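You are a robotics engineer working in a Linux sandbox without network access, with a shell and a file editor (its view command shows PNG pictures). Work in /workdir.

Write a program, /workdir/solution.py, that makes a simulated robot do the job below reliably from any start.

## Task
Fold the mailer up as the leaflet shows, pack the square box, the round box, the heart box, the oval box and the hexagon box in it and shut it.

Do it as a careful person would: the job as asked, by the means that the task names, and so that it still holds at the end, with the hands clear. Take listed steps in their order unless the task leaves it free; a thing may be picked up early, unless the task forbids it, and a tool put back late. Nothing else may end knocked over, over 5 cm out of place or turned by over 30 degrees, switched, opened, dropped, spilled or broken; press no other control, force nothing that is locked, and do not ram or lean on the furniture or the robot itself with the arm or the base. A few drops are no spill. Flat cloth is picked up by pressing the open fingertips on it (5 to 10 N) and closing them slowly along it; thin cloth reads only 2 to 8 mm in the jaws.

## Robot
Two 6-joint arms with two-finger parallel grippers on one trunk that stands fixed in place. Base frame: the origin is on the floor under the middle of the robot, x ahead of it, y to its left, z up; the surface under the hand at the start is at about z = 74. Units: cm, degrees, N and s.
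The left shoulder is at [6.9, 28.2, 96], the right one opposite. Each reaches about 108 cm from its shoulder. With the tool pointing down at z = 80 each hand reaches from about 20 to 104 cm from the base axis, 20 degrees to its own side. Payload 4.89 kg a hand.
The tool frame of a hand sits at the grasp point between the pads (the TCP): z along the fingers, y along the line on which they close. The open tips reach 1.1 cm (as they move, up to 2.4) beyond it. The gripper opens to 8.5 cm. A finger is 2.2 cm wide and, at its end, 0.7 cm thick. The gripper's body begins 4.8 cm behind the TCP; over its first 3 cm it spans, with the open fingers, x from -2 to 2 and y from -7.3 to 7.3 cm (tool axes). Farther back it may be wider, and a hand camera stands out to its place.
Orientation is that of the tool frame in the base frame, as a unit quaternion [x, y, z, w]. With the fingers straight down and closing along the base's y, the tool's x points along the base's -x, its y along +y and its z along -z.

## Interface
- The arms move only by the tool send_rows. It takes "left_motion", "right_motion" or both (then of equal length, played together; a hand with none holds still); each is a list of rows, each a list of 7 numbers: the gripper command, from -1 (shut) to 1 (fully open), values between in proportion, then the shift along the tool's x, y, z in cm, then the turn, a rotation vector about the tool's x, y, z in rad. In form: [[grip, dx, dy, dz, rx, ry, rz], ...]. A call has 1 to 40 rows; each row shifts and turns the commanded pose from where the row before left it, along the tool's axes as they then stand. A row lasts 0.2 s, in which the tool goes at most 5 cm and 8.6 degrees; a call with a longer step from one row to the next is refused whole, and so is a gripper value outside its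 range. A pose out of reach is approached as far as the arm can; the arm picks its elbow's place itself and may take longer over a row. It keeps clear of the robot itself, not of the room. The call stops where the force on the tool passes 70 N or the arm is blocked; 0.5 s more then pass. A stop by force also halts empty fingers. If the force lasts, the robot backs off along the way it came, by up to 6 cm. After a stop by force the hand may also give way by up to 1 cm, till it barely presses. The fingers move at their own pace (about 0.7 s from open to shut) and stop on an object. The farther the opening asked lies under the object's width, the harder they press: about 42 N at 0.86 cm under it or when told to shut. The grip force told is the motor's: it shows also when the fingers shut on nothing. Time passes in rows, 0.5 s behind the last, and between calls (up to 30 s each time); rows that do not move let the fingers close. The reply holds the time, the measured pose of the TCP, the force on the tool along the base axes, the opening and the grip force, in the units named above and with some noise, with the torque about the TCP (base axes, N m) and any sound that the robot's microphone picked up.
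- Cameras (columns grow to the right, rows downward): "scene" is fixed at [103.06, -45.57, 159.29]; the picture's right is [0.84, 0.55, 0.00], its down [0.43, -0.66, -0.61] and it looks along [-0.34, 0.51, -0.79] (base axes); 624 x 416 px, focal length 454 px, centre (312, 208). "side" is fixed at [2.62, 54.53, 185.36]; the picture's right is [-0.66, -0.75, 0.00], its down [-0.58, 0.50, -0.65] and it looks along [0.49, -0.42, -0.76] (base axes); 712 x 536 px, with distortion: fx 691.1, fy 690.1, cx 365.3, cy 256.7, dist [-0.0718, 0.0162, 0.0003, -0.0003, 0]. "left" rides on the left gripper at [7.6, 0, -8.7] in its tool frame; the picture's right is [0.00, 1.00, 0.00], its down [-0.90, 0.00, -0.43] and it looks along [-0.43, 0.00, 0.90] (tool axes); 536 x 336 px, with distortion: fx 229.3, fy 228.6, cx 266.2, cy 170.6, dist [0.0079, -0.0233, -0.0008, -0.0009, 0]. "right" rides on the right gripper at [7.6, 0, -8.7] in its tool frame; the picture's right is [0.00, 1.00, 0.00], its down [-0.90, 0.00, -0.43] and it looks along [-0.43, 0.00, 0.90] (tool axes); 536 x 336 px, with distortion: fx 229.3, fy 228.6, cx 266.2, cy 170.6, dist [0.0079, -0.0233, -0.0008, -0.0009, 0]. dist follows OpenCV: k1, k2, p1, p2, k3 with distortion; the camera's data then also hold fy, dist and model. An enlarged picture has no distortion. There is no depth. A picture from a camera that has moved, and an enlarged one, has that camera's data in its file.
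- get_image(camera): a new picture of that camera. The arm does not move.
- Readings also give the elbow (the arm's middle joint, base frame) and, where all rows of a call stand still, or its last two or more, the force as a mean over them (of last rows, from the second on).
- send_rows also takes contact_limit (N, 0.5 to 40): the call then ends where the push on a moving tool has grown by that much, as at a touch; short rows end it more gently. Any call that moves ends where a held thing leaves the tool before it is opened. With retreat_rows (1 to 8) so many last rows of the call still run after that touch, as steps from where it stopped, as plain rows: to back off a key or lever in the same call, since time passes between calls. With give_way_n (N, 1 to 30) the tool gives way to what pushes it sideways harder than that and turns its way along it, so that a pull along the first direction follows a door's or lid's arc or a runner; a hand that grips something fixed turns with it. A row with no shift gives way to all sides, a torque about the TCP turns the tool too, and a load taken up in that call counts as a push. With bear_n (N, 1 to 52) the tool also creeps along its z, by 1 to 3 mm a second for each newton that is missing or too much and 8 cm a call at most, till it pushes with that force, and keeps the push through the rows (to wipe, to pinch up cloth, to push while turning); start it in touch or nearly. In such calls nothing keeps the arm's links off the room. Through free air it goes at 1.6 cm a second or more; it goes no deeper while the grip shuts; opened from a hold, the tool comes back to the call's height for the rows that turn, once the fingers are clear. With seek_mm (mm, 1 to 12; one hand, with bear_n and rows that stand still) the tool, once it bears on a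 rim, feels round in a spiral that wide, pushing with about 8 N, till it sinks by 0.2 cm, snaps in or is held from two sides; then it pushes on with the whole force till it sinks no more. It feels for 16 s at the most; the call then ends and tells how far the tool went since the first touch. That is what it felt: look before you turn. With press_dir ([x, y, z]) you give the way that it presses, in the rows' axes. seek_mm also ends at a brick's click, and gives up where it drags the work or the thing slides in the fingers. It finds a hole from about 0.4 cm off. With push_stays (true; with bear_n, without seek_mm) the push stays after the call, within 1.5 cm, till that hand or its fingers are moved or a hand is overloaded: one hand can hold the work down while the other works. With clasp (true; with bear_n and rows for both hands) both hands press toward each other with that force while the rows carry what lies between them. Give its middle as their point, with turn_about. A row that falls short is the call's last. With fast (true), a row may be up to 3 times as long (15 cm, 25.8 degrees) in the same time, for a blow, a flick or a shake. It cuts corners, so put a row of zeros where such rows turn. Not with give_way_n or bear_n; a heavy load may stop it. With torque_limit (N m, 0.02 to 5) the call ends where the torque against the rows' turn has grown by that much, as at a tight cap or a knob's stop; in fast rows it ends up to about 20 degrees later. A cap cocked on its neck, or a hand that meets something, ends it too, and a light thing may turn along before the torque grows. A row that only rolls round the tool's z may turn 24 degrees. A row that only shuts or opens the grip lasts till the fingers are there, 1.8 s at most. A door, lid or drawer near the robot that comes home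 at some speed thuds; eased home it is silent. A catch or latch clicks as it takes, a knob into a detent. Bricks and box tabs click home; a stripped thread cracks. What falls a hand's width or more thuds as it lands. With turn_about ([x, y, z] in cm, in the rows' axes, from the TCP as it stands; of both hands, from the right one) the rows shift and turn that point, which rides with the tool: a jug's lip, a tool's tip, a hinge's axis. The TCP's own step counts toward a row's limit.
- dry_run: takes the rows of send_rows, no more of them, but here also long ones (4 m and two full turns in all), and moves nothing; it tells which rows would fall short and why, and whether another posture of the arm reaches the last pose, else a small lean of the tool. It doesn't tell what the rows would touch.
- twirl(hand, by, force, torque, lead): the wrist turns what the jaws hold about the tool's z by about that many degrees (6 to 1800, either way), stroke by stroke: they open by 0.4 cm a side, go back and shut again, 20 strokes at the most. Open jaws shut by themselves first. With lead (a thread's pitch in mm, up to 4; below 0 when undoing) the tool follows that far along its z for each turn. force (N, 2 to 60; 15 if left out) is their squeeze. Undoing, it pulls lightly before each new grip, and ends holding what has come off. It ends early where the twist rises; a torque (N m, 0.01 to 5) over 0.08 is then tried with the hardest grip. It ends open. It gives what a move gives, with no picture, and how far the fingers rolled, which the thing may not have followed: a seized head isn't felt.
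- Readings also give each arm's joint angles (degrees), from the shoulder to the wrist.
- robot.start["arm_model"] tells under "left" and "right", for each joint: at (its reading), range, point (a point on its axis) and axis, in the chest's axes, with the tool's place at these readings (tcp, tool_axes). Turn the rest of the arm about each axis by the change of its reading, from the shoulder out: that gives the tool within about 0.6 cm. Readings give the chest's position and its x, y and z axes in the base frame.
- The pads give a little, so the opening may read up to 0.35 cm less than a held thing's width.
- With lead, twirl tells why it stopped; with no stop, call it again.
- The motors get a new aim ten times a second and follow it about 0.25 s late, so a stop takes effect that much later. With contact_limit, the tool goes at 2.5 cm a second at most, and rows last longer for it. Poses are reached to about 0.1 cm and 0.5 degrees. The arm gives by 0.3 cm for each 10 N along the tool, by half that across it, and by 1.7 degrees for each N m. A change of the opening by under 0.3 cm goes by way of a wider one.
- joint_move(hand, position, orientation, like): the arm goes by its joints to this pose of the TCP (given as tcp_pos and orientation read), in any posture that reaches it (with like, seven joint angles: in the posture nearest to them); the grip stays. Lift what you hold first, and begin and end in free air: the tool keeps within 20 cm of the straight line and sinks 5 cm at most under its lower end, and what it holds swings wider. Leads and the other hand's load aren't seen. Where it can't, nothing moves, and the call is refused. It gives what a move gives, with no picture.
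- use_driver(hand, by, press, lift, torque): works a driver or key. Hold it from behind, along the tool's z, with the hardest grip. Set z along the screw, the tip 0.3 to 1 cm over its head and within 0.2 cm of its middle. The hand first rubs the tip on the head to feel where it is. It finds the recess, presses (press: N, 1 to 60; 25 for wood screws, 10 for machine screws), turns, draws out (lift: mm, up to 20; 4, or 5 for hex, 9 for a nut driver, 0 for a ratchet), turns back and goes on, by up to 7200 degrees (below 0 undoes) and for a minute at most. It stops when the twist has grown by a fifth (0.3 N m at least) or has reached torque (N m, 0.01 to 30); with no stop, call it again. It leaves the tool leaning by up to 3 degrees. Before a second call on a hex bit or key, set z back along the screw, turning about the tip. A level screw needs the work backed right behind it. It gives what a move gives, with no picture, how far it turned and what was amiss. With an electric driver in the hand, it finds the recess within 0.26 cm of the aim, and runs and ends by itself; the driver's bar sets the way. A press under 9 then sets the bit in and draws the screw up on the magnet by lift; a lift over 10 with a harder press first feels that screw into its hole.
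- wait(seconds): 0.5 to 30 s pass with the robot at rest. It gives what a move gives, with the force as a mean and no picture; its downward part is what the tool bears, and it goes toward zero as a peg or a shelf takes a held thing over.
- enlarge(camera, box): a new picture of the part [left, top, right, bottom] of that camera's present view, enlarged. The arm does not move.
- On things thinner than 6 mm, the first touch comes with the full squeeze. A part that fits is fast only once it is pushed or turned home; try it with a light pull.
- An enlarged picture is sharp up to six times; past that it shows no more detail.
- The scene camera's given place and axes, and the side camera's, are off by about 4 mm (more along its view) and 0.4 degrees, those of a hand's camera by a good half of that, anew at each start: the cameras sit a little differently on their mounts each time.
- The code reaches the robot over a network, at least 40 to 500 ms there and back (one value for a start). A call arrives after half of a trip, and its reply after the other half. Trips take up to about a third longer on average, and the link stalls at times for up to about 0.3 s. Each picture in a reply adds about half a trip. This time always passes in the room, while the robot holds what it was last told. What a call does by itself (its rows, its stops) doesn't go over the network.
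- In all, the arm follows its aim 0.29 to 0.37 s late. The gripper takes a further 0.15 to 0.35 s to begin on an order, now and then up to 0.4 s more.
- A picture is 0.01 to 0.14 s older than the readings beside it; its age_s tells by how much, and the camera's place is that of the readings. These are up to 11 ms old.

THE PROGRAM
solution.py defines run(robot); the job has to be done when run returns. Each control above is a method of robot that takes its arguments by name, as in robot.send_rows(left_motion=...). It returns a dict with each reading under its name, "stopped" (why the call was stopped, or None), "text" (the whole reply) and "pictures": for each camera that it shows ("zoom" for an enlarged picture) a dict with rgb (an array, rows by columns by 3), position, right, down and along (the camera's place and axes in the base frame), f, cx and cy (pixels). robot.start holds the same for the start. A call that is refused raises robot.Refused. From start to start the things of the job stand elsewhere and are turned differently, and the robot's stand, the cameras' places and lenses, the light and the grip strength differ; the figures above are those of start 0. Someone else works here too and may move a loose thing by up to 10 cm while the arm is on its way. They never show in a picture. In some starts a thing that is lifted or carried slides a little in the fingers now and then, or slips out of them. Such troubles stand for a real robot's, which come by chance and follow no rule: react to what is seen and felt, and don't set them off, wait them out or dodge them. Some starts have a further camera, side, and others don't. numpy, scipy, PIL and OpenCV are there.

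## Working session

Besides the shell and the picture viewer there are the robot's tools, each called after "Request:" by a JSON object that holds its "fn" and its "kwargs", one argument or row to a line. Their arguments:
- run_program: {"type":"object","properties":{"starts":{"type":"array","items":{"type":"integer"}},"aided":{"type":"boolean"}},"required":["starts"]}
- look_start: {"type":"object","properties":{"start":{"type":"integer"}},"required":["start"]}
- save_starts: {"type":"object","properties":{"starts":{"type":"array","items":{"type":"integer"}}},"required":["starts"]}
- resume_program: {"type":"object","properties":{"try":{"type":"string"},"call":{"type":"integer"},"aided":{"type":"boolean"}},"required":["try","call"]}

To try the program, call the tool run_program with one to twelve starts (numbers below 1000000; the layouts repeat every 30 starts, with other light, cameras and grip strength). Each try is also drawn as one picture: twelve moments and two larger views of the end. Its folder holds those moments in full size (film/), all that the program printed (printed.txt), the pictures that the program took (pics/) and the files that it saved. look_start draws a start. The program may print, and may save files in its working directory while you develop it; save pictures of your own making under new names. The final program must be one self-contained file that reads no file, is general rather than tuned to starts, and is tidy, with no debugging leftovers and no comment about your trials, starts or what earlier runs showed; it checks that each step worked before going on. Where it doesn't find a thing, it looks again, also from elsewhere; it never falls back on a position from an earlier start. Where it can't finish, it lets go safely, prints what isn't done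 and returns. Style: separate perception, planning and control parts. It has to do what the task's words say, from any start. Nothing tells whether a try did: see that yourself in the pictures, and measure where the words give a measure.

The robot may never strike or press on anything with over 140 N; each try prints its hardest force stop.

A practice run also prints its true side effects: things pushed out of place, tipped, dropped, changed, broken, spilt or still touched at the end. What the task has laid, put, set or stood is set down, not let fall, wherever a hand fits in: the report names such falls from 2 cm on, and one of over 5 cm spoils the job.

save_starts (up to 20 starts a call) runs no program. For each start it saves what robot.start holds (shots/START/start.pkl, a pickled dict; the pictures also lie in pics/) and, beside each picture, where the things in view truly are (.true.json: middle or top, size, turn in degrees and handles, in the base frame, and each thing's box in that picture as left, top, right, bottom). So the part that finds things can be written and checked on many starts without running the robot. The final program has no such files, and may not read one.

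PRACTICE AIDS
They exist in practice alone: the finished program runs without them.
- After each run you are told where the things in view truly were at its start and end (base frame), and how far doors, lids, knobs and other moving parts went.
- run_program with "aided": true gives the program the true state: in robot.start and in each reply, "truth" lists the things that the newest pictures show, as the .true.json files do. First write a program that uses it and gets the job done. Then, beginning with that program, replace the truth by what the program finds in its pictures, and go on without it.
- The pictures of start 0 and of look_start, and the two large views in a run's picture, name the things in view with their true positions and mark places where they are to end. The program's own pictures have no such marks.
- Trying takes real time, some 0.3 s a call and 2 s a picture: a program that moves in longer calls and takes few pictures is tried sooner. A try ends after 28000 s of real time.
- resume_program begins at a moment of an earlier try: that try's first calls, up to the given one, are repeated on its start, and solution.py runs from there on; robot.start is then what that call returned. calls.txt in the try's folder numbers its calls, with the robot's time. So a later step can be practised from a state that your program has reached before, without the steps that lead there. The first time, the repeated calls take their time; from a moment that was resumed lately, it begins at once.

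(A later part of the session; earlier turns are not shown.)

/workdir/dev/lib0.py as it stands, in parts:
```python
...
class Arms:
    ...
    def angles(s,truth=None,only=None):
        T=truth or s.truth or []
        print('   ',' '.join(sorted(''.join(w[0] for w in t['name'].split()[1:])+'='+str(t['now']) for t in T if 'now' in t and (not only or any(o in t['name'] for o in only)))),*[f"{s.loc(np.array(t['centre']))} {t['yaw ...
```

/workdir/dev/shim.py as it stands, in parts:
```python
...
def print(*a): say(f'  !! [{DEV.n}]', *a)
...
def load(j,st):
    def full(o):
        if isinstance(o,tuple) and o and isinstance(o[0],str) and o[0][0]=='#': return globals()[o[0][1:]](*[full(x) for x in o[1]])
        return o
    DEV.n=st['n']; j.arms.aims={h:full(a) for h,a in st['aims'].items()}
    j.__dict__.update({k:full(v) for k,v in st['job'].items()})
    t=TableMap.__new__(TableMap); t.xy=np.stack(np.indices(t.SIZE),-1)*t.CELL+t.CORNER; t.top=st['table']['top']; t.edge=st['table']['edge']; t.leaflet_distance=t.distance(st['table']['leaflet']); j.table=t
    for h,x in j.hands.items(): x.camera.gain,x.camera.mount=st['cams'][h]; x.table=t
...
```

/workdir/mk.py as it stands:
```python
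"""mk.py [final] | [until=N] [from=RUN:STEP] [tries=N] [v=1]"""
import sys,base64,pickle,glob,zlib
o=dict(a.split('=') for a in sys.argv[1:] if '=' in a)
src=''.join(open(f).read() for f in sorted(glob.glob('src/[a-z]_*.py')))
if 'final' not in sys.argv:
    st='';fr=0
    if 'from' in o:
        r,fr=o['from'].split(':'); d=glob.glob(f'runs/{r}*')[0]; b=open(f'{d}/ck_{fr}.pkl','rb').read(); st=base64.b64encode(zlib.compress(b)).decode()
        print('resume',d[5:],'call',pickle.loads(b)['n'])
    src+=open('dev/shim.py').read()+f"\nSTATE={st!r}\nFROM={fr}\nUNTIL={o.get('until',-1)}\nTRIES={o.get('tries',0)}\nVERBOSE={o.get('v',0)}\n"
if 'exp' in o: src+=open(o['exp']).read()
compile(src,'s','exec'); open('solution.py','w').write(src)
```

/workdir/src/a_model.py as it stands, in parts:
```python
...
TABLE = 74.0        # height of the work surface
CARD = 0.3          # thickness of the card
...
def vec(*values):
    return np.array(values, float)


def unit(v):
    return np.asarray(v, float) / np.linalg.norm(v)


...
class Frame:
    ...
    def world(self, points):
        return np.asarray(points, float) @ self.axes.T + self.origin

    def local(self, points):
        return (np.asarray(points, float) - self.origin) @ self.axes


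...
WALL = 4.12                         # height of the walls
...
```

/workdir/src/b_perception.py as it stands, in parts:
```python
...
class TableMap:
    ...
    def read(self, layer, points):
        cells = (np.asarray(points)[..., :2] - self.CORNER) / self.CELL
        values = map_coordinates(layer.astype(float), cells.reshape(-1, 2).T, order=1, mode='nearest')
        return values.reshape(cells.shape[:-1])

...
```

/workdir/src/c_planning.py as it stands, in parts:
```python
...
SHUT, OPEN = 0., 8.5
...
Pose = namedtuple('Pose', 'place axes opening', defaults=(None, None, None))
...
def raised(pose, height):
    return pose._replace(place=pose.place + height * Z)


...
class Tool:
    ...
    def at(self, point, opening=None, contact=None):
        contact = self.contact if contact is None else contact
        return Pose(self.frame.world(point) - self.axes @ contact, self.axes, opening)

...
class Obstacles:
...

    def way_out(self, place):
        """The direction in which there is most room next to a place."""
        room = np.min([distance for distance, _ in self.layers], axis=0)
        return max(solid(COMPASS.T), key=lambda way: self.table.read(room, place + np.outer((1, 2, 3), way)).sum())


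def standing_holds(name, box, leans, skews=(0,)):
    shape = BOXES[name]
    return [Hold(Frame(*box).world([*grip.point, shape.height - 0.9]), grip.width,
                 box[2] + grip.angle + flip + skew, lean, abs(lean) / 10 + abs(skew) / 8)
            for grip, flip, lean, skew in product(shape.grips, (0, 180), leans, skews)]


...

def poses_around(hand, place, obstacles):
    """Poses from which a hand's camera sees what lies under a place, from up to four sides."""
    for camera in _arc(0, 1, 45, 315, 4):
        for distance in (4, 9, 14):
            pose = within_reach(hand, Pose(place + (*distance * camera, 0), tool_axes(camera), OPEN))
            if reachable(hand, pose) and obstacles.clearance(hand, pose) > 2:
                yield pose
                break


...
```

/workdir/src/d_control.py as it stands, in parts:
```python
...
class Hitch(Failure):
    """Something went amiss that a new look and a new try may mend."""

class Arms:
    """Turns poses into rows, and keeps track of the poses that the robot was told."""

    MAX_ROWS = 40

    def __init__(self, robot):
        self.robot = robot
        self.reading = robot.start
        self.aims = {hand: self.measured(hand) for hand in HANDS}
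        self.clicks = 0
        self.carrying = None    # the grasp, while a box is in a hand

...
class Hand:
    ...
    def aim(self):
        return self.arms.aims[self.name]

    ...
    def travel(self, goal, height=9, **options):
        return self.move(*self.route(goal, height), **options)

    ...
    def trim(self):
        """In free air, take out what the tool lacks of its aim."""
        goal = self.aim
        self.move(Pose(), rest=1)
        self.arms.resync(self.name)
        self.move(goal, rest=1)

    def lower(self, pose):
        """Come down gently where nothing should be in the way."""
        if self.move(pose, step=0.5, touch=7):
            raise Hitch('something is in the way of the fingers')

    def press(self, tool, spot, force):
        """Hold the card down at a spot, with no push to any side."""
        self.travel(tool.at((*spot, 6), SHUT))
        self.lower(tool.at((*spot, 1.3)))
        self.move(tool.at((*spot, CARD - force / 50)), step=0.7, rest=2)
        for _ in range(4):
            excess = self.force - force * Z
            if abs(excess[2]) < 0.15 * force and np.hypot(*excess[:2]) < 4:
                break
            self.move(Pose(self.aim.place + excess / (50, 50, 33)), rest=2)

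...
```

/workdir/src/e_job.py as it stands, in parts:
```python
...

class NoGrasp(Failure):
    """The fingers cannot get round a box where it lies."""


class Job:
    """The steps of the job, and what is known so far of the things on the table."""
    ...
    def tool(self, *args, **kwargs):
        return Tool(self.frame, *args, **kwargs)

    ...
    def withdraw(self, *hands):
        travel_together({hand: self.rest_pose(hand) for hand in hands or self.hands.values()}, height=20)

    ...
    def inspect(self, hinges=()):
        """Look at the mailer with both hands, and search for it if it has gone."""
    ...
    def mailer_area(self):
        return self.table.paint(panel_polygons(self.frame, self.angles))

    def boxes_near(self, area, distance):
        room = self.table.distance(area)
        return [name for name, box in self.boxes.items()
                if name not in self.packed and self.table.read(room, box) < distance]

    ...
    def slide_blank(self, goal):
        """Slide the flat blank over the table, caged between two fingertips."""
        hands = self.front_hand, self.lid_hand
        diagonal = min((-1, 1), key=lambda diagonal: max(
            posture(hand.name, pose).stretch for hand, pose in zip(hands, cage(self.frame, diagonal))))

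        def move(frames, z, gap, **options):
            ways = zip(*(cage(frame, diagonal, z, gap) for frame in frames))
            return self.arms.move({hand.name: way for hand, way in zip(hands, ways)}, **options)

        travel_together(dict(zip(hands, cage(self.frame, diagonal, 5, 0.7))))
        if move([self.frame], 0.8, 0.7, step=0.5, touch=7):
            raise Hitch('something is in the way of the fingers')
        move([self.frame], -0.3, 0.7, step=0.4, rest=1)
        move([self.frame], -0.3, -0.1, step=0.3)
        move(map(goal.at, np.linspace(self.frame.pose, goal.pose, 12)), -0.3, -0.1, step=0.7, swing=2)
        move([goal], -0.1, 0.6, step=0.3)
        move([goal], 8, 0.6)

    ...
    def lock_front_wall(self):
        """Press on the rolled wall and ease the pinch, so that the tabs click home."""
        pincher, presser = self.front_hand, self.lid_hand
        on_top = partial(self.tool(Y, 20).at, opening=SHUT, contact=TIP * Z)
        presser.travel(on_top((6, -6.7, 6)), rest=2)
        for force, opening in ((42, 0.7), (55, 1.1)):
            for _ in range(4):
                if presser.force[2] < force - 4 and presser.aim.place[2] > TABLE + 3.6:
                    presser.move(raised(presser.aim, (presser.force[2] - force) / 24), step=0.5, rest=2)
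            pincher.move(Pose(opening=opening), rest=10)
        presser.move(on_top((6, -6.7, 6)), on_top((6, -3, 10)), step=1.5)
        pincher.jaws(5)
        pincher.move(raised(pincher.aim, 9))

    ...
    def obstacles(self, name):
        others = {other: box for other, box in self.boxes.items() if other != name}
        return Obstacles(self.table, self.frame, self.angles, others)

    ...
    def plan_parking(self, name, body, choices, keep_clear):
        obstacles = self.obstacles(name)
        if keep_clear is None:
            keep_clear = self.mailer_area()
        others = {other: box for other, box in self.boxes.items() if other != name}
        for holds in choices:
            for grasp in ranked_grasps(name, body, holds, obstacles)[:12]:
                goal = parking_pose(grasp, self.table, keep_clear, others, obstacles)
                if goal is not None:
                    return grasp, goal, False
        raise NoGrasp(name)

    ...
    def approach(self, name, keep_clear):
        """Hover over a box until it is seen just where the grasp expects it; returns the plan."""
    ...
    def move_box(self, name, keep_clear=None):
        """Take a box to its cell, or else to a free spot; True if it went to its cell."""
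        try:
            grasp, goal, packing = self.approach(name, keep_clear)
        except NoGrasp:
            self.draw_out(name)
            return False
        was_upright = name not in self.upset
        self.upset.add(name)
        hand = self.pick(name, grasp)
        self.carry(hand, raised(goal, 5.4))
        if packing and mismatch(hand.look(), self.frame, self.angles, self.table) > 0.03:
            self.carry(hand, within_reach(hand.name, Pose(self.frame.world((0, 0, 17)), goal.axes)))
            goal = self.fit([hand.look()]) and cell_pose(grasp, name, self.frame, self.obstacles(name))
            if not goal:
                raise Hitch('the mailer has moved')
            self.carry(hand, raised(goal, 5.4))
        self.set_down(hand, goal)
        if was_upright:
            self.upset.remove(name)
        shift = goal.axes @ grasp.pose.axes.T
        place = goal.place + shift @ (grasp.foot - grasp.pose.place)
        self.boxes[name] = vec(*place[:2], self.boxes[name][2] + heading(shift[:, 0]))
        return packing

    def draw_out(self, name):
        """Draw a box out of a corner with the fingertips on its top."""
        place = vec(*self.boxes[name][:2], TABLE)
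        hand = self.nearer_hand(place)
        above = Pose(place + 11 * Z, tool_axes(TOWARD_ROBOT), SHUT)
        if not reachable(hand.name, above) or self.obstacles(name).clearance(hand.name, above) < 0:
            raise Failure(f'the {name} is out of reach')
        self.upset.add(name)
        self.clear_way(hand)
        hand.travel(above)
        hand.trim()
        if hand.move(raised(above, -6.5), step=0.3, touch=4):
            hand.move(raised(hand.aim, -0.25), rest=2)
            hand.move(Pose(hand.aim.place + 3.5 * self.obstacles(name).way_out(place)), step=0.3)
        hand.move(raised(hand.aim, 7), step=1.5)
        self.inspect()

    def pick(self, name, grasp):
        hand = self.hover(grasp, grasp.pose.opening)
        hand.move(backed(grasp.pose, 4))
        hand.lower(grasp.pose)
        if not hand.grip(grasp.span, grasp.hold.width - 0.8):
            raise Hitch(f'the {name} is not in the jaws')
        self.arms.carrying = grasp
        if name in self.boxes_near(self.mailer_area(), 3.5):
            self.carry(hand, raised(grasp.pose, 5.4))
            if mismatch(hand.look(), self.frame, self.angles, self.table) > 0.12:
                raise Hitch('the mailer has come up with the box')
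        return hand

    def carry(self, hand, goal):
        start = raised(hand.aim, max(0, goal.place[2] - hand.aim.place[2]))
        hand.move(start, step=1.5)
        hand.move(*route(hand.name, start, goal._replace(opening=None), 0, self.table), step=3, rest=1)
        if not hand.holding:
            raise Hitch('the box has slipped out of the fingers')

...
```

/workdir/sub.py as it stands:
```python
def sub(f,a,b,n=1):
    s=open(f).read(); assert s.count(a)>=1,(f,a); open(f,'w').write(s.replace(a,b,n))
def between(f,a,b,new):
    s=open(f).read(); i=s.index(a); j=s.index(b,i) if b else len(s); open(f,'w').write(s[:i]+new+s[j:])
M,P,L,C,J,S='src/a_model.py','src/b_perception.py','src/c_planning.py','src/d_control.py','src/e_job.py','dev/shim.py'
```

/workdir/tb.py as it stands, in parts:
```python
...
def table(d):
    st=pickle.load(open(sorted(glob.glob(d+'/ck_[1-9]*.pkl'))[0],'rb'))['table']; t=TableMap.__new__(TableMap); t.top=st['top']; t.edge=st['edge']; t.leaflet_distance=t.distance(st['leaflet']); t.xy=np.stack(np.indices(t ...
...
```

Request:
{"fn": "run_program", "kwargs": {
  "starts": [11,13,16],
  "aided": true
}}

```text
start 11: the program ran to its end; ended at 1700 s after 749 calls; force stops 0; side effects: sample oval was dropped, not set down; heart box was let fall 5 cm into its place; oval box was let fall 5 cm into its place; picture: runs/061_start11/film.png
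truly, at the start (base frame, cm): mailer middle [83.5, -13.7, 74.1], turned 0.0 degrees; square box middle [70.2, -34.0, 75.5], turned 63.0 degrees; mailer inside top [83.5, -13.5, 74.3], turned 0.0 degrees; round box middle [80.1, 23.0, 75.5], turned -124.0 degrees; heart box middle [75.9, -43.6, 75.3], turned -152.0 degrees; oval box middle [69.3, 7.9, 75.4], turned -110.0 degrees; hexagon box middle [85.7, -35.8, 75.5], turned 1.0 degrees; mailer left lid wing middle [73.3, 4.6, 74.1], turned to 0.0 degrees (shut 90.0, open 0.0); mailer left front ear middle [72.3, -23.0, 74.1], turned to -0.0 degrees (shut 90.0, open 0.0); mailer left back ear middle [72.3, -4.5, 74.1], turned to 0.0 degrees (shut 90.0, open 0.0); mailer lid flap middle [83.6, 12.5, 74.1], turned to 0.0 degrees (shut 90.0, open 0.0); mailer left side middle [72.3, -13.6, 74.1], turned to 0.0 degrees (shut 90.0, open 0.0); mailer lid middle [83.5, 4.3, 74.1], turned to 0.0 degrees (shut 90.0, open 0.0); mailer inner wall middle [83.4, -27.6, 74.1], turned to 0.0 degrees (shut 90.0, open 0.0); mailer wall top middle [83.5, -25.3, 74.1], turned to -0.0 degrees (shut 90.0, open 0.0); mailer front wall middle [83.5, -22.9, 74.1], turned to -0.0 degrees (shut 90.0, open 0.0)
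truly, at the end (base frame, cm): mailer middle [84.7, -3.0, 74.2], turned -6.0 degrees; square box middle [90.1, -6.0, 75.8], turned 173.0 degrees; mailer inside top [84.7, -2.8, 74.3], turned -6.0 degrees; round box middle [83.1, 26.9, 75.5], turned -101.0 degrees; heart box middle [91.3, 0.2, 75.6], turned -53.0 degrees; oval box middle [79.1, 7.8, 75.7], turned 176.0 degrees; hexagon box middle [85.7, -35.8, 75.5], turned 1.0 degrees; mailer left back ear middle [78.7, 5.1, 76.2], turned to 76.5 degrees (shut 90.0, open 0.0); mailer right back ear middle [92.3, 3.5, 76.2], turned to 78.3 degrees (shut 90.0, open 0.0); mailer back wall middle [85.7, 6.2, 74.2], turned to -0.0 degrees (shut 90.0, open 0.0); mailer left side middle [75.6, -2.0, 76.2], turned to 89.7 degrees (shut 90.0, open 0.0); mailer right side middle [93.8, -4.0, 76.2], turned to 90.2 degrees (shut 90.0, open 0.0); mailer wall top middle [84.0, -9.8, 78.2], turned to 93.1 degrees (shut 90.0, open 0.0); mailer inner wall middle [84.0, -9.4, 76.2], turned to 85.9 degrees (shut 90.0, open 0.0); mailer front wall middle [83.9, -10.1, 76.2], turned to 89.3 degrees (shut 90.0, open 0.0); mailer lid middle [86.7, 14.8, 74.1], turned to 0.0 degrees (shut 90.0, open 0.0)
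truly, parts that move: mailer left lid wing turns from 90 (shut) to 0 (open) degrees: 0 at the start, 0 to 164 on the way, 97.8 at the end; mailer left front ear turns from 90 (shut) to 0 (open) degrees: -0 at the start, -48.2 to 137.4 on the way, 89.5 at the end; mailer left back ear turns from 90 (shut) to 0 (open) degrees: 0 at the start, -48.2 to 134.6 on the way, 76.5 at the end; mailer lid flap turns from 90 (shut) to 0 (open) degrees: 0 at the start, -0.1 to 135.6 on the way, 78.4 at the end; mailer left side turns from 90 (shut) to 0 (open) degrees: 0 at the start, -0.1 to 151.3 on the way, 89.7 at the end; mailer lid turns from 90 (shut) to 0 (open) degrees: 0 at the start, -0.2 to 0.3 on the way, 0 at the end; mailer inner wall turns from 90 (shut) to 0 (open) degrees: 0 at the start, -0.1 to 124.3 on the way, 85.9 at the end; mailer wall top turns from 90 (shut) to 0 (open) degrees: -0 at the start, -0 to 95.4 on the way, 93.1 at the end
DROP square box at [-6.55 -4.55  8.96] -> [-6.29 -2.24  2.4 ] tilt 90
  !! [259] pack the square box: forced drop
DROP round box at [ 5.98 21.97  9.01] -> [ 5.44 22.02  1.8 ] tilt 0
  !! [337] pack the round box: forced drop
DRAW round box [ 5.56 22.11] -> [ 5.39 22.4 ] mailer [-1.24 -2.73  1.53]
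DRAW round box [ 5.46 22.23] -> [ 5.44 21.92] mailer [-1.61 -2.66  1.19]
DRAW round box [ 5.42 22.23] -> [ 5.46 21.81] mailer [-1.2  -2.92  2.29]
  !! [417] pack the round box: something is in the way of the fingers
  !! [437] pack the round box: something is in the way of the fingers
  !! [457] pack the round box: something is in the way of the fingers
GAVE UP pack the round box no success in 4 tries
  !! [473] pack the heart box: something is in the way of the fingers
  !! [493] pack the heart box: something is in the way of the fingers
  !! [513] pack the heart box: something is in the way of the fingers
DROP heart box at [6.18 4.34 8.5 ] -> [5.74 3.66 1.6 ] tilt 0
  !! [568] pack the heart box: forced drop
GAVE UP pack the heart box no success in 4 tries
DROP oval box at [-6.91  9.67  8.57] -> [-7.17  9.55  1.7 ] tilt 0
  !! [582] pack the oval box: forced drop
DRAW oval box [-7.18  9.59] -> [-6.85  9.69] mailer [ 2.05  1.12 -0.85]
DRAW oval box [-6.65  9.75] -> [-6.84  9.92] mailer [ 1.36  1.11 -1.78]
DRAW oval box [-6.45  9.9 ] -> [-6.92  9.96] mailer [ 1.88  1.68 -3.04]
DRAW oval box [-6.68  9.91] -> [-6.8  10.08] mailer [ 2.21  1.49 -1.79]
DRAW oval box [-6.53 10.01] -> [-6.41 10.34] mailer [ 1.23  0.46 -1.27]
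DRAW oval box [-6.32 10.17] -> [-6.29 10.33] mailer [ 2.09  0.95 -2.8 ]
GAVE UP pack the oval box the oval box cannot be brought to its place
  !! [726] pack the hexagon box: the mailer has come up with the box
GAVE UP pack the hexagon box the heart box is out of reach
cpu 135 t 1700.2

start 13: the program ran to its end; ended at 1408 s after 589 calls; force stops 0; side effects: sample oval was dropped, not set down; oval box was let fall 5 cm into its place; picture: runs/061_start13/film.png
truly, at the start (base frame, cm): mailer middle [79.0, 5.8, 74.1], turned -172.0 degrees; square box middle [73.1, -29.5, 75.5], turned -125.0 degrees; mailer inside top [79.0, 5.6, 74.3], turned -172.0 degrees; round box middle [73.4, 32.4, 75.5], turned -131.0 degrees; heart box middle [108.9, -18.6, 75.3], turned 116.0 degrees; oval box middle [99.7, 27.6, 75.4], turned -62.0 degrees; hexagon box middle [81.9, -32.9, 75.5], turned -91.0 degrees; mailer right front ear middle [66.7, 13.6, 74.1], turned to -0.0 degrees (shut 90.0, open 0.0); mailer right side middle [67.9, 4.3, 74.1], turned to 0.0 degrees (shut 90.0, open 0.0); mailer right lid wing middle [71.3, -13.6, 74.1], turned to 0.0 degrees (shut 90.0, open 0.0); mailer lid flap middle [82.4, -20.2, 74.1], turned to 0.0 degrees (shut 90.0, open 0.0); mailer inner wall middle [77.2, 19.6, 74.1], turned to 0.0 degrees (shut 90.0, open 0.0); mailer wall top middle [77.5, 17.3, 74.1], turned to -0.0 degrees (shut 90.0, open 0.0); mailer front wall middle [77.8, 14.9, 74.1], turned to -0.0 degrees (shut 90.0, open 0.0); mailer right back ear middle [69.1, -4.8, 74.1], turned to 0.0 degrees (shut 90.0, open 0.0); mailer lid middle [81.4, -12.0, 74.1], turned to 0.0 degrees (shut 90.0, open 0.0)
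truly, at the end (base frame, cm): mailer middle [83.4, 0.9, 74.2], turned -164.0 degrees; square box middle [88.1, 4.8, 75.8], turned 16.0 degrees; mailer inside top [83.5, 0.7, 74.3], turned -164.0 degrees; round box middle [77.8, 2.1, 75.8], turned -113.0 degrees; heart box middle [90.3, -1.0, 75.6], turned -121.0 degrees; oval box middle [79.9, -10.1, 75.7], turned 9.0 degrees; hexagon box middle [81.9, -32.9, 75.5], turned -91.0 degrees; mailer left back ear middle [92.0, -4.3, 76.2], turned to 78.9 degrees (shut 90.0, open 0.0); mailer back wall middle [85.9, -8.0, 74.2], turned to -0.0 degrees (shut 90.0, open 0.0); mailer right back ear middle [78.8, -7.9, 76.2], turned to 80.3 degrees (shut 90.0, open 0.0); mailer left side middle [92.2, 3.3, 76.2], turned to 90.0 degrees (shut 90.0, open 0.0); mailer lid middle [88.3, -16.4, 74.1], turned to 0.0 degrees (shut 90.0, open 0.0); mailer left lid wing middle [96.7, -14.3, 75.7], turned to 91.6 degrees (shut 90.0, open 0.0); mailer right side middle [74.6, -1.6, 76.2], turned to 89.7 degrees (shut 90.0, open 0.0); mailer wall top middle [81.6, 7.5, 78.2], turned to 93.1 degrees (shut 90.0, open 0.0); mailer right lid wing middle [80.2, -18.9, 75.7], turned to 98.7 degrees (shut 90.0, open 0.0)
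truly, parts that move: mailer right front ear turns from 90 (shut) to 0 (open) degrees: -0 at the start, -48.1 to 141.3 on the way, 89.5 at the end; mailer right side turns from 90 (shut) to 0 (open) degrees: 0 at the start, -0.7 to 151.3 on the way, 89.7 at the end; mailer right lid wing turns from 90 (shut) to 0 (open) degrees: 0 at the start, -0.1 to 165.3 on the way, 98.7 at the end; mailer lid flap turns from 90 (shut) to 0 (open) degrees: 0 at the start, -0.1 to 133.4 on the way, 77.3 at the end; mailer inner wall turns from 90 (shut) to 0 (open) degrees: 0 at the start, -0.2 to 110.3 on the way, 85.9 at the end; mailer wall top turns from 90 (shut) to 0 (open) degrees: -0 at the start, -0 to 95.5 on the way, 93.1 at the end; mailer front wall turns from 90 (shut) to 0 (open) degrees: -0 at the start, -0.1 to 90 on the way, 89.3 at the end; mailer right back ear turns from 90 (shut) to 0 (open) degrees: 0 at the start, -48 to 140.4 on the way, 80.3 at the end
DROP square box at [-6.22 -4.38  8.87] -> [-6.78 -1.69  2.4 ] tilt 90
  !! [223] pack the square box: forced drop
  [296] left hand out of reach, approached as far as the arm can: row 17 (row 17: joint 3 at its end (1 is at the shoulder); short by 0.7 cm and 0.0 degrees)
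  [299] left hand out of reach, approached as far as the arm can: row 1 (row 1: joint 3 at its end (1 is at the shoulder); short by 1.2 cm and 0.0 degrees)
  !! [300] pack the round box: the left hand fell short of its aim
DROP heart box at [6.2  4.29 8.54] -> [5.78 3.5  1.6 ] tilt 0
  !! [355] pack the heart box: forced drop
  !! [374] pack the heart box: something is in the way of the fingers
  !! [393] pack the heart box: something is in the way of the fingers
  !! [412] pack the heart box: something is in the way of the fingers
GAVE UP pack the heart box no success in 4 tries
DROP oval box at [-7.2   9.66  8.83] -> [-6.71  9.71  1.7 ] tilt 0
  !! [426] pack the oval box: forced drop
DRAW oval box [-6.74  9.6 ] -> [-6.35 10.  ] mailer [ 1.45 -1.31  1.67]
DRAW oval box [-6.39  9.75] -> [-6.33  9.99] mailer [ 1.92 -1.88  2.75]
DRAW oval box [-6.37  9.77] -> [-6.13  9.82] mailer [ 1.36 -1.69  4.77]
DRAW oval box [-6.19  9.58] -> [-6.    9.94] mailer [ 1.45 -1.27  2.77]
DRAW oval box [-6.04  9.71] -> [-5.95  9.93] mailer [ 1.71 -1.67  2.47]
DRAW oval box [-5.99  9.74] -> [-5.83  9.96] mailer [ 1.24 -0.89  2.62]
GAVE UP pack the oval box the oval box cannot be brought to its place
  !! [566] pack the hexagon box: the mailer has come up with the box
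GAVE UP pack the hexagon box the heart box is out of reach
cpu 102 t 1407.6

start 16: the program ran to its end; ended at 1446 s after 608 calls; force stops 0; side effects: sample square on the floor; sample round on the floor; sample heart on the floor; picture: runs/061_start16/film.png
truly, at the start (base frame, cm): mailer middle [81.2, -5.4, 74.1], turned -10.0 degrees; square box middle [88.2, -37.4, 75.5], turned -96.0 degrees; mailer inside top [81.2, -5.3, 74.3], turned -10.0 degrees; round box middle [87.5, 28.0, 75.5], turned -117.0 degrees; heart box middle [72.4, -37.5, 75.3], turned 54.0 degrees; oval box middle [99.0, 23.8, 75.4], turned -123.0 degrees; hexagon box middle [83.5, -26.8, 75.5], turned 95.0 degrees; mailer left front ear middle [68.5, -12.8, 74.1], turned to -0.0 degrees (shut 90.0, open 0.0); mailer inner wall middle [78.8, -19.2, 74.1], turned to 0.0 degrees (shut 90.0, open 0.0); mailer wall top middle [79.2, -16.9, 74.1], turned to -0.0 degrees (shut 90.0, open 0.0); mailer front wall middle [79.6, -14.5, 74.1], turned to -0.0 degrees (shut 90.0, open 0.0); mailer left side middle [70.1, -3.5, 74.1], turned to 0.0 degrees (shut 90.0, open 0.0)
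truly, at the end (base frame, cm): mailer middle [42.9, -11.9, 4.2], turned -176.0 degrees; square box middle [38.4, -12.0, 1.5], turned -134.0 degrees; mailer inside top [42.9, -11.8, 4.0], turned -176.0 degrees; round box middle [47.9, -13.6, 1.5], turned -84.0 degrees; heart box middle [36.1, -8.1, 1.3], turned 44.0 degrees; oval box middle [99.0, 23.8, 75.4], turned -123.0 degrees; hexagon box middle [80.6, -32.0, 75.5], turned 91.0 degrees; leaflet middle [105.0, -7.1, 87.3], turned -97.0 degrees
truly, parts that move: mailer left front ear turns from 90 (shut) to 0 (open) degrees: -0 at the start, -27.9 to 141.3 on the way, 89.5 at the end; mailer inner wall turns from 90 (shut) to 0 (open) degrees: 0 at the start, -0.2 to 123.2 on the way, 86.1 at the end; mailer wall top turns from 90 (shut) to 0 (open) degrees: -0 at the start, -0 to 95.3 on the way, 92.9 at the end; mailer front wall turns from 90 (shut) to 0 (open) degrees: -0 at the start, -0 to 90.7 on the way, 89.3 at the end; mailer left side turns from 90 (shut) to 0 (open) degrees: 0 at the start, -0.1 to 146.2 on the way, 89.6 at the end; mailer left lid wing turns from 90 (shut) to 0 (open) degrees: 0 at the start, 0 to 165.5 on the way, 98.9 at the end; mailer lid flap turns from 90 (shut) to 0 (open) degrees: 0 at the start, 0 to 138.1 on the way, 80.1 at the end; mailer left back ear turns from 90 (shut) to 0 (open) degrees: 0 at the start, -27.9 to 138.4 on the way, 79.1 at the end
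  !! [241] pack the square box: the square box is not in the jaws
DROP square box at [-6.34 -4.45  8.9 ] -> [-6.32 -2.15  2.4 ] tilt 90
  !! [272] pack the square box: forced drop
  !! [346] pack the round box: stopped in row 11 (left hand): the held thing left the tool; the commanded pose is now the measured one
DROP heart box at [6.46 4.08 8.58] -> [6.95 4.94 1.6 ] tilt 0
  !! [389] pack the heart box: forced drop
DRAW heart box [6.28 4.28] -> [6.31 4.58] mailer [-3.25 -0.54 -0.51]
DRAW heart box [6.22 4.31] -> [6.3  4.56] mailer [-3.25 -0.66  0.04]
DRAW heart box [6.2  4.32] -> [6.31 4.59] mailer [-3.23 -1.08 -1.03]
  [467] heard: thud, thud
GAVE UP pack the heart box the mailer is not to be seen
GAVE UP pack the oval box the heart box is not to be seen
GAVE UP pack the hexagon box the mailer is not to be seen
cpu 141 t 1446.0
```

```bash
cd /workdir && d=runs/061_start13; awk '/^\[363\]/,/!! \[374\]/' $d/log.txt | cut -c1-150 | tail -9; echo; awk '/^\[29[45]\]/,/!! \[300\]/' $d/log.txt | cut -c1-150 | head -12; grep -A14 '!! \[300\]' $d/log.txt | cut -c1-130 | grep -v BOX;  python3 - <<'EOF'
import pickle,cv2,numpy as np
L=pickle.load(open('runs/061_start13/dev.pkl','rb'))['looks']
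l=[x for x in L if 360<x['n']<374]; print([(x['n'],x['hand']) for x in l], l[-1]['angles'])
im=[cv2.imdecode(np.frombuffer(x['pic']['rgb'],np.uint8),1)[...,::-1] for x in l[-2:]]
cv2.imwrite('pics/m.png',np.hstack(im))
EOF
```

```text
[294] 701 l1 p=[  1.36 -23.39   3.33] e=[0.15 0.16 0.04] F=[-0.47 -0.53  1.  ] o=4.29/24
[295] 703 l4 p=[  1.34 -23.38   8.95] e=[ 0.14  0.18 -0.04] F=[-0.43  0.48 -0.4 ] o=4.29/23
[296] 707 l19 p=[ 5.83 21.06  8.79] e=[-0.17 -0.94 -0.2 ] F=[-0.8  -0.05  0.3 ] o=4.29/24 left hand out of reach, approached as far as the arm can: ro
[297] 708 l1 p=[ 5.83 21.03  8.84] e=[-0.17 -0.97 -0.15] F=[-0.7   0.06 -0.2 ] o=5.81/0
[298] 710 l6 p=[ 5.83 21.03  8.84] e=[-0.17 -0.97 -0.15] F=[ 0.75 -0.86  0.  ] o=5.81/0
[299] 711 l22 p=[ 5.76 20.87 11.04] e=[ 15.24  54.68 -14.96] F=[-0.26 -0.72  0.8 ] o=5.81/0 left hand out of reach, approached as far as the arm can: 
  !! [300] pack the round box: the left hand fell short of its aim
  !! [300] pack the round box: the left hand fell short of its aim
[301] 714 l1 p=[ 5.75 20.9  11.05] e=[0.   0.   0.01] F=[ 0.02 -0.3  -0.2 ] o=7.28/0
[302] 716 l4 p=[ 5.44 20.97 12.91] e=[-0.31  0.07 -0.09] F=[-0.19 -0.11  0.4 ] o=7.28/0
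[303] 717 r3 p=[-14.75  50.19  26.09] e=[-0.    0.01 -0.01] F=[-0.82  0.25 -0.6 ] o=8.49/0
[304] 721 l15 p=[-0.16 -4.65 21.51] e=[-0.16  0.35  0.12] F=[-0.56 -0.63  0.4 ] o=8.46/0
[304] 721 r15 p=[ 0.06 21.05 21.41] e=[0.06 0.05 0.02] F=[-0.5  -0.03  0.4 ] o=8.49/0
   FIT [305, 306] q=0.91 [73.49  8.72  2.27] d=[ 0.05 -0.08 -1.07] {} | fw=89 iw=86 l=0 lf=77 lfe=90 llw=93 rlw=99 rs=90 wt=93 dM=
[307] 726 l15 p=[-10.21 -33.38  26.2 ] e=[-0.05  0.33  0.2 ] F=[-0.52  0.48  0.5 ] o=8.46/0
[308] 733 r33 p=[ 9.09 17.63 11.09] e=[ 0.01 -0.05  0.09] F=[ 0.39  0.32 -0.2 ] o=8.49/0
[310] 737 r15 p=[ 3.55 17.51 11.16] e=[0.12 0.06 0.16] F=[-0.31  0.19  0.  ] o=8.49/0
[312] 741 r15 p=[ 3.26 23.2  11.06] e=[0.05 0.09 0.06] F=[ 0.07  0.8  -0.2 ] o=8.49/0
[(363, 'left'), (365, 'left'), (367, 'left'), (369, 'left'), (371, 'left')] {'near side': 90, 'near front ear': 90, 'near back ear': np.float64(80.0785000180366), 'far side': 90, 'far front ear': 90, 'far back ear': np.float64(81.09903327500851), 'front wall': np.float64(87.43694204607782), 'wall top': 89, 'inner wall': 90, 'near wing': np.float64(99.1870217586307), 'far wing': np.float64(84.30867379637388), 'flap': np.float64(69.17525156195407)}
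```

View /workdir/pics/m.png

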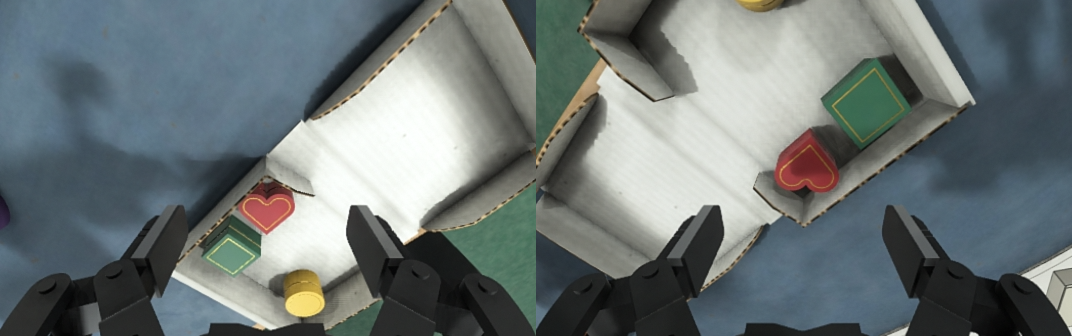

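```bash
cd /workdir && cat > tmp1.py <<'EOF'
from sub import *
between(L,"    def way_out(self, place):","\n\ndef standing_holds","""    def room(self, points):
        return np.min([self.table.read(distance, points) for distance, _ in self.layers], axis=0)
""")
sub(L,"""def poses_around(""","""def way_out(frame, place, obstacles):
    \"\"\"A spot at which to hold the mailer down, and a shift in line with it that frees a box at this place.\"\"\"
    spots = [vec(x, -6.8, WALL + CARD / 2) if place[1] > 0 else vec(x, 17, CARD) for x in (-6, -3, 0, 3, 6)]
    ways = [(spot, length * unit((spot - place) * (1, 1, 0))) for spot, length in product(spots, (3.5, -3.5))]
    return max(ways, key=lambda way: obstacles.room(frame.world(place + np.outer((0.3, 0.6, 1), way[1]))).sum())


def poses_around(""")
sub(J,"""

class NoGrasp(Failure):
    \"\"\"The fingers cannot get round a box where it lies.\"\"\"
""","")
sub(C,"""

class Arms:
""","""

class Blocked(Hitch):
    \"\"\"The fingers cannot get to where they should.\"\"\"


class Arms:
""")
sub(C,"raise Hitch('something is in the way of the fingers')","raise Blocked('something is in the way of the fingers')")
sub(J,"raise Hitch('something is in the way of the fingers')","raise Blocked('something is in the way of the fingers')")
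between(C,"    def press(self, tool, spot, force):","        for _ in range(4):","""    def press(self, tool, spot, force, level=CARD):
        \"\"\"Hold the card down at a spot, with no push to any side.\"\"\"
        self.travel(tool.at((*spot, 6), SHUT))
        self.lower(tool.at((*spot, level + 1)))
        self.move(tool.at((*spot, level - force / 50)), step=0.7, rest=2)
""")
sub(J,"raise NoGrasp(name)","raise Blocked(f'no grasp of the {name} is within reach')")
between(J,"        try:\n            grasp, goal, packing","        self.carry(hand, raised(goal, 5.4))","""        try:
            grasp, goal, packing = self.approach(name, keep_clear)
            was_upright = name not in self.upset
            self.upset.add(name)
            hand = self.pick(name, grasp)
        except Blocked:
            if self.angles.get('front wall', 0) < 80 or name not in self.boxes_near(self.mailer_area(), 0.5):
                raise
            self.draw_out(name)
            return False
""")
between(J,"    def draw_out(self, name):","    def pick(","""    def draw_out(self, name):
        \"\"\"Draw a box out of a corner of the mailer with the fingertips on its top.\"\"\"
        self.upset.add(name)
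        self.withdraw()
        place = self.frame.local([*self.boxes[name][:2], TABLE])
        spot, shift = way_out(self.frame, place, self.obstacles(name))
        holder, hand, side = (self.front_hand, self.lid_hand, Y) if spot[1] < 0 else (self.lid_hand, self.front_hand, -Y)
        holder.press(self.tool(-side, 25), spot[:2], 35, spot[2])
        hand.travel(self.tool(side).at(place + 7 * Z, SHUT))
        hand.trim()
        if hand.move(raised(hand.aim, -5), step=0.3, touch=4):
            hand.move(raised(hand.aim, -0.15), rest=2)
            hand.move(Pose(hand.aim.place + self.frame.axes @ shift), step=0.3)
        self.inspect()

""")
EOF
python3 tmp1.py; python3 mk.py exp=dev/x6.py until=9 tries=4
```

```text
(no output)
```

Request:
{"fn": "run_program", "kwargs": {
  "starts": [11,13,16],
  "aided": true
}}

```text
start 11: the program ran to its end; ended at 1424 s after 629 calls; force stops 0; side effects: none; picture: runs/062_start11/film.png
truly, at the start (base frame, cm): mailer middle [83.5, -13.7, 74.1], turned 0.0 degrees; square box middle [70.2, -34.0, 75.5], turned 63.0 degrees; mailer inside top [83.5, -13.5, 74.3], turned 0.0 degrees; round box middle [80.1, 23.0, 75.5], turned -124.0 degrees; heart box middle [75.9, -43.6, 75.3], turned -152.0 degrees; oval box middle [69.3, 7.9, 75.4], turned -110.0 degrees; hexagon box middle [85.7, -35.8, 75.5], turned 1.0 degrees; mailer left lid wing middle [73.3, 4.6, 74.1], turned to 0.0 degrees (shut 90.0, open 0.0); mailer left front ear middle [72.3, -23.0, 74.1], turned to -0.0 degrees (shut 90.0, open 0.0); mailer left back ear middle [72.3, -4.5, 74.1], turned to 0.0 degrees (shut 90.0, open 0.0); mailer lid flap middle [83.6, 12.5, 74.1], turned to 0.0 degrees (shut 90.0, open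 0.0); mailer left side middle [72.3, -13.6, 74.1], turned to 0.0 degrees (shut 90.0, open 0.0); mailer lid middle [83.5, 4.3, 74.1], turned to 0.0 degrees (shut 90.0, open 0.0); mailer inner wall middle [83.4, -27.6, 74.1], turned to 0.0 degrees (shut 90.0, open 0.0); mailer wall top middle [83.5, -25.3, 74.1], turned to -0.0 degrees (shut 90.0, open 0.0); mailer front wall middle [83.5, -22.9, 74.1], turned to -0.0 degrees (shut 90.0, open 0.0)
truly, at the end (base frame, cm): mailer middle [74.2, -8.5, 74.1], turned 0.0 degrees; square box middle [79.3, -11.3, 75.8], turned 95.0 degrees; mailer inside top [74.2, -8.4, 74.3], turned 0.0 degrees; round box middle [68.4, -10.9, 75.8], turned -105.0 degrees; heart box middle [76.1, -5.1, 75.6], turned 136.0 degrees; oval box middle [73.9, -11.2, 75.7], turned 2.0 degrees; hexagon box middle [69.4, -5.0, 75.8], turned 30.0 degrees; mailer wall top middle [74.2, -15.4, 78.2], turned to 94.2 degrees (shut 90.0, open 0.0); mailer right back ear middle [81.2, -0.7, 76.2], turned to 64.6 degrees (shut 90.0, open 0.0); mailer right side middle [83.3, -8.5, 76.2], turned to 89.6 degrees (shut 90.0, open 0.0); mailer inner wall middle [74.2, -15.0, 76.2], turned to 84.7 degrees (shut 90.0, open 0.0); mailer left back ear middle [67.3, -1.2, 76.2], turned to 76.3 degrees (shut 90.0, open 0.0); mailer front wall middle [74.2, -15.7, 76.2], turned to 89.3 degrees (shut 90.0, open 0.0); mailer right front ear middle [80.8, -15.4, 76.2], turned to 89.5 degrees (shut 90.0, open 0.0); mailer back wall middle [74.2, 0.7, 74.1], turned to 0.0 degrees (shut 90.0, open 0.0); mailer left side middle [65.0, -8.6, 76.2], turned to 89.7 degrees (shut 90.0, open 0.0)
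truly, parts that move: mailer left lid wing turns from 90 (shut) to 0 (open) degrees: 0 at the start, 0 to 166.7 on the way, 99.5 at the end; mailer left front ear turns from 90 (shut) to 0 (open) degrees: -0 at the start, -42.5 to 142 on the way, 89.5 at the end; mailer left back ear turns from 90 (shut) to 0 (open) degrees: 0 at the start, -42.4 to 134 on the way, 76.3 at the end; mailer lid flap turns from 90 (shut) to 0 (open) degrees: 0 at the start, 0 to 136.3 on the way, 64.9 at the end; mailer left side turns from 90 (shut) to 0 (open) degrees: 0 at the start, -0.3 to 149.8 on the way, 89.7 at the end; mailer lid turns from 90 (shut) to 0 (open) degrees: 0 at the start, -0.1 to 0.3 on the way, 0 at the end; mailer inner wall turns from 90 (shut) to 0 (open) degrees: 0 at the start, -0.1 to 124.6 on the way, 84.7 at the end; mailer wall top turns from 90 (shut) to 0 (open) degrees: -0 at the start, -0 to 95.3 on the way, 94.2 at the end
DROP square box at [ 6.29 -4.33  9.24] -> [ 6.47 -4.27  1.8 ] tilt 0
  !! [255] pack the square box: forced drop
DRAW square box [ 6.21 -3.68] -> [ 5.22 -2.24] mailer [ 0.03 -0.03 -0.06]
DROP round box at [ 6.03 21.9   8.9 ] -> [ 6.18 22.02  1.8 ] tilt 0
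  !! [323] pack the round box: forced drop
DRAW round box [ 6.27 22.18] -> [ 5.3 20. ] mailer [0.08 0.04 0.02]
DROP heart box at [6.44 4.18 8.53] -> [5.7  2.31 1.6 ] tilt 0
  !! [392] pack the heart box: forced drop
DRAW heart box [6.9  2.93] -> [7.1  5.27] mailer [0.13 0.14 0.42]
DRAW heart box [6.6  4.48] -> [5.23 3.54] mailer [-0.02 -0.07 -0.09]
DRAW heart box [5.15 3.53] -> [3.44 1.24] mailer [0.05 0.03 0.12]
DROP oval box at [7.42 9.53 9.08] -> [ 6.52 11.07  2.1 ] tilt 90
  !! [536] pack the oval box: forced drop
  [593] right hand out of reach, approached as far as the arm can: row 19 (row 19: joint 3 at its end (1 is at the shoulder); short by 0.6 cm and 1.0 degrees)
  [596] right hand out of reach, approached as far as the arm can: row 1 (row 1: joint 3 at its end (1 is at the shoulder); short by 1.2 cm and 0.0 degrees)
  !! [597] pack the hexagon box: the right hand fell short of its aim
cpu 80 t 1423.9

start 13: the program ran to its end; ended at 1573 s after 664 calls; force stops 0; side effects: none; picture: runs/062_start13/film.png
truly, at the start (base frame, cm): mailer middle [79.0, 5.8, 74.1], turned -172.0 degrees; square box middle [73.1, -29.5, 75.5], turned -125.0 degrees; mailer inside top [79.0, 5.6, 74.3], turned -172.0 degrees; round box middle [73.4, 32.4, 75.5], turned -131.0 degrees; heart box middle [108.9, -18.6, 75.3], turned 116.0 degrees; oval box middle [99.7, 27.6, 75.4], turned -62.0 degrees; hexagon box middle [81.9, -32.9, 75.5], turned -91.0 degrees; mailer right front ear middle [66.7, 13.6, 74.1], turned to -0.0 degrees (shut 90.0, open 0.0); mailer right side middle [67.9, 4.3, 74.1], turned to 0.0 degrees (shut 90.0, open 0.0); mailer right lid wing middle [71.3, -13.6, 74.1], turned to 0.0 degrees (shut 90.0, open 0.0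); mailer lid flap middle [82.4, -20.2, 74.1], turned to 0.0 degrees (shut 90.0, open 0.0); mailer inner wall middle [77.2, 19.6, 74.1], turned to 0.0 degrees (shut 90.0, open 0.0); mailer wall top middle [77.5, 17.3, 74.1], turned to -0.0 degrees (shut 90.0, open 0.0); mailer front wall middle [77.8, 14.9, 74.1], turned to -0.0 degrees (shut 90.0, open 0.0); mailer right back ear middle [69.1, -4.8, 74.1], turned to 0.0 degrees (shut 90.0, open 0.0); mailer lid middle [81.4, -12.0, 74.1], turned to 0.0 degrees (shut 90.0, open 0.0)
truly, at the end (base frame, cm): mailer middle [73.4, 8.9, 74.1], turned -179.0 degrees; square box middle [78.8, 11.4, 75.8], turned 1.0 degrees; mailer inside top [73.4, 8.7, 74.3], turned -179.0 degrees; round box middle [77.7, -25.2, 75.5], turned -3.0 degrees; heart box middle [74.3, 5.3, 75.6], turned -43.0 degrees; oval box middle [73.3, 11.6, 75.7], turned 1.0 degrees; hexagon box middle [68.4, 5.8, 75.8], turned -29.0 degrees; mailer wall top middle [73.2, 15.7, 78.2], turned to 94.7 degrees (shut 90.0, open 0.0); mailer left side middle [82.5, 9.1, 76.2], turned to 89.7 degrees (shut 90.0, open 0.0); mailer left back ear middle [80.4, 1.6, 76.2], turned to 75.5 degrees (shut 90.0, open 0.0); mailer inner wall middle [73.2, 15.3, 76.2], turned to 84.2 degrees (shut 90.0, open 0.0); mailer left front ear middle [79.8, 15.9, 76.2], turned to 89.5 degrees (shut 90.0, open 0.0); mailer front wall middle [73.2, 16.1, 76.2], turned to 89.3 degrees (shut 90.0, open 0.0); mailer right back ear middle [66.6, 1.5, 76.2], turned to 78.7 degrees (shut 90.0, open 0.0); mailer back wall middle [73.6, -0.3, 74.2], turned to 0.0 degrees (shut 90.0, open 0.0); mailer right side middle [64.2, 8.7, 76.2], turned to 89.8 degrees (shut 90.0, open 0.0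)
truly, parts that move: mailer right front ear turns from 90 (shut) to 0 (open) degrees: -0 at the start, -50.3 to 140.5 on the way, 89.5 at the end; mailer right side turns from 90 (shut) to 0 (open) degrees: 0 at the start, -1.9 to 151.9 on the way, 89.8 at the end; mailer right lid wing turns from 90 (shut) to 0 (open) degrees: 0 at the start, 0 to 165 on the way, 97.6 at the end; mailer lid flap turns from 90 (shut) to 0 (open) degrees: 0 at the start, 0 to 136.9 on the way, 78.3 at the end; mailer inner wall turns from 90 (shut) to 0 (open) degrees: 0 at the start, -0.2 to 110.1 on the way, 84.2 at the end; mailer wall top turns from 90 (shut) to 0 (open) degrees: -0 at the start, -0 to 97.5 on the way, 94.7 at the end; mailer front wall turns from 90 (shut) to 0 (open) degrees: -0 at the start, -0.1 to 90.4 on the way, 89.3 at the end; mailer right back ear turns from 90 (shut) to 0 (open) degrees: 0 at the start, -50.3 to 137.8 on the way, 78.7 at the end
DROP square box at [-6.4  -4.55  8.79] -> [-6.54 -2.41  2.4 ] tilt 90
  !! [225] pack the square box: forced drop
DROP round box at [-6.11 21.93  9.17] -> [-3.48 21.88  2.5 ] tilt 90
  !! [302] pack the round box: forced drop
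GAVE UP pack the round box the round box cannot be brought to its place
DROP heart box at [-6.15 21.74  8.86] -> [-3.72 22.13  2.9 ] tilt 90
  !! [440] pack the heart box: forced drop
DROP oval box at [ 5.62 22.07  8.82] -> [ 5.48 22.12  3.1 ] tilt 39
  !! [518] pack the oval box: forced drop
DRAW oval box [ 5.69 22.01] -> [ 5.72 22.01] mailer [ 0.05  0.02 -0.22]
DRAW oval box [ 5.95 22.  ] -> [ 5.85 22.  ] mailer [ 0.08 -0.    0.06]
DRAW oval box [ 5.72 21.94] -> [ 4.77 19.05] mailer [ 0.1   0.03 -0.12]
DROP hexagon box at [5.92 4.15 9.17] -> [5.87 4.04 1.8 ] tilt 0
  !! [633] pack the hexagon box: forced drop
cpu 86 t 1572.5

start 16: the program ran to its end; ended at 1423 s after 620 calls; force stops 0; side effects: hexagon box was let fall 5 cm into its place; picture: runs/062_start16/film.png
truly, at the start (base frame, cm): mailer middle [81.2, -5.4, 74.1], turned -10.0 degrees; square box middle [88.2, -37.4, 75.5], turned -96.0 degrees; mailer inside top [81.2, -5.3, 74.3], turned -10.0 degrees; round box middle [87.5, 28.0, 75.5], turned -117.0 degrees; heart box middle [72.4, -37.5, 75.3], turned 54.0 degrees; oval box middle [99.0, 23.8, 75.4], turned -123.0 degrees; hexagon box middle [83.5, -26.8, 75.5], turned 95.0 degrees; mailer left front ear middle [68.5, -12.8, 74.1], turned to -0.0 degrees (shut 90.0, open 0.0); mailer inner wall middle [78.8, -19.2, 74.1], turned to 0.0 degrees (shut 90.0, open 0.0); mailer wall top middle [79.2, -16.9, 74.1], turned to -0.0 degrees (shut 90.0, open 0.0); mailer front wall middle [79.6, -14.5, 74.1], turned to -0.0 degrees (shut 90.0, open 0.0); mailer left side middle [70.1, -3.5, 74.1], turned to 0.0 degrees (shut 90.0, open 0.0)
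truly, at the end (base frame, cm): mailer middle [70.0, -9.8, 74.1], turned -2.0 degrees; square box middle [75.4, -12.3, 75.8], turned -2.0 degrees; mailer inside top [70.0, -9.6, 74.3], turned -2.0 degrees; round box middle [64.2, -12.1, 75.8], turned -25.0 degrees; heart box middle [72.0, -6.3, 75.6], turned 134.0 degrees; oval box middle [69.5, -12.6, 75.7], turned 178.0 degrees; hexagon box middle [65.3, -6.8, 75.8], turned -91.0 degrees; mailer wall top middle [69.7, -16.6, 78.2], turned to 93.8 degrees (shut 90.0, open 0.0); mailer right side middle [79.1, -10.1, 76.2], turned to 89.7 degrees (shut 90.0, open 0.0); mailer right back ear middle [77.1, -2.8, 76.2], turned to 78.9 degrees (shut 90.0, open 0.0); mailer inner wall middle [69.7, -16.2, 76.2], turned to 85.2 degrees (shut 90.0, open 0.0); mailer right front ear middle [76.3, -16.8, 76.2], turned to 89.5 degrees (shut 90.0, open 0.0); mailer front wall middle [69.7, -16.9, 76.2], turned to 89.3 degrees (shut 90.0, open 0.0); mailer left back ear middle [63.4, -2.3, 76.2], turned to 79.3 degrees (shut 90.0, open 0.0); mailer back wall middle [70.3, -0.5, 74.2], turned to 0.0 degrees (shut 90.0, open 0.0); mailer left side middle [60.8, -9.4, 76.2], turned to 89.7 degrees (shut 90.0, open 0.0)
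truly, parts that move: mailer left front ear turns from 90 (shut) to 0 (open) degrees: -0 at the start, -36.2 to 141.4 on the way, 89.5 at the end; mailer inner wall turns from 90 (shut) to 0 (open) degrees: 0 at the start, -0.1 to 122.5 on the way, 85.2 at the end; mailer wall top turns from 90 (shut) to 0 (open) degrees: -0 at the start, -0 to 95.8 on the way, 93.8 at the end; mailer front wall turns from 90 (shut) to 0 (open) degrees: -0 at the start, -0 to 90.7 on the way, 89.3 at the end; mailer left side turns from 90 (shut) to 0 (open) degrees: 0 at the start, 0 to 148.3 on the way, 89.7 at the end; mailer left lid wing turns from 90 (shut) to 0 (open) degrees: 0 at the start, 0 to 167.6 on the way, 99.1 at the end; mailer lid flap turns from 90 (shut) to 0 (open) degrees: 0 at the start, 0 to 135.6 on the way, 78.5 at the end; mailer left back ear turns from 90 (shut) to 0 (open) degrees: 0 at the start, -36.1 to 138.7 on the way, 79.3 at the end
DROP square box at [-6.51 -4.41  8.96] -> [-6.47 -1.82  2.4 ] tilt 90
  !! [239] pack the square box: forced drop
DROP round box at [-6.01 21.97  8.9 ] -> [-3.36 22.18  2.5 ] tilt 90
  !! [317] pack the round box: forced drop
DROP heart box at [-6.21 21.7   8.67] -> [-2.98 22.3   1.9 ] tilt 90
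  !! [395] pack the heart box: forced drop
DROP oval box at [ 5.36 22.04  8.79] -> [ 5.17 22.    3.  ] tilt 36
  !! [472] pack the oval box: forced drop
DRAW oval box [ 5.36 21.95] -> [ 5.33 21.97] mailer [ 0.06 -0.03  0.1 ]
DRAW oval box [ 5.48 21.89] -> [ 4.71 19.01] mailer [ 0.08  0.01 -0.09]
DROP hexagon box at [-6.4   4.    8.98] -> [-6.37  4.09  1.8 ] tilt 0
  !! [564] pack the hexagon box: forced drop
DRAW hexagon box [-6.41  4.07] -> [-4.6  2.8] mailer [ 0.04 -0.04  0.09]
cpu 82 t 1422.5
```

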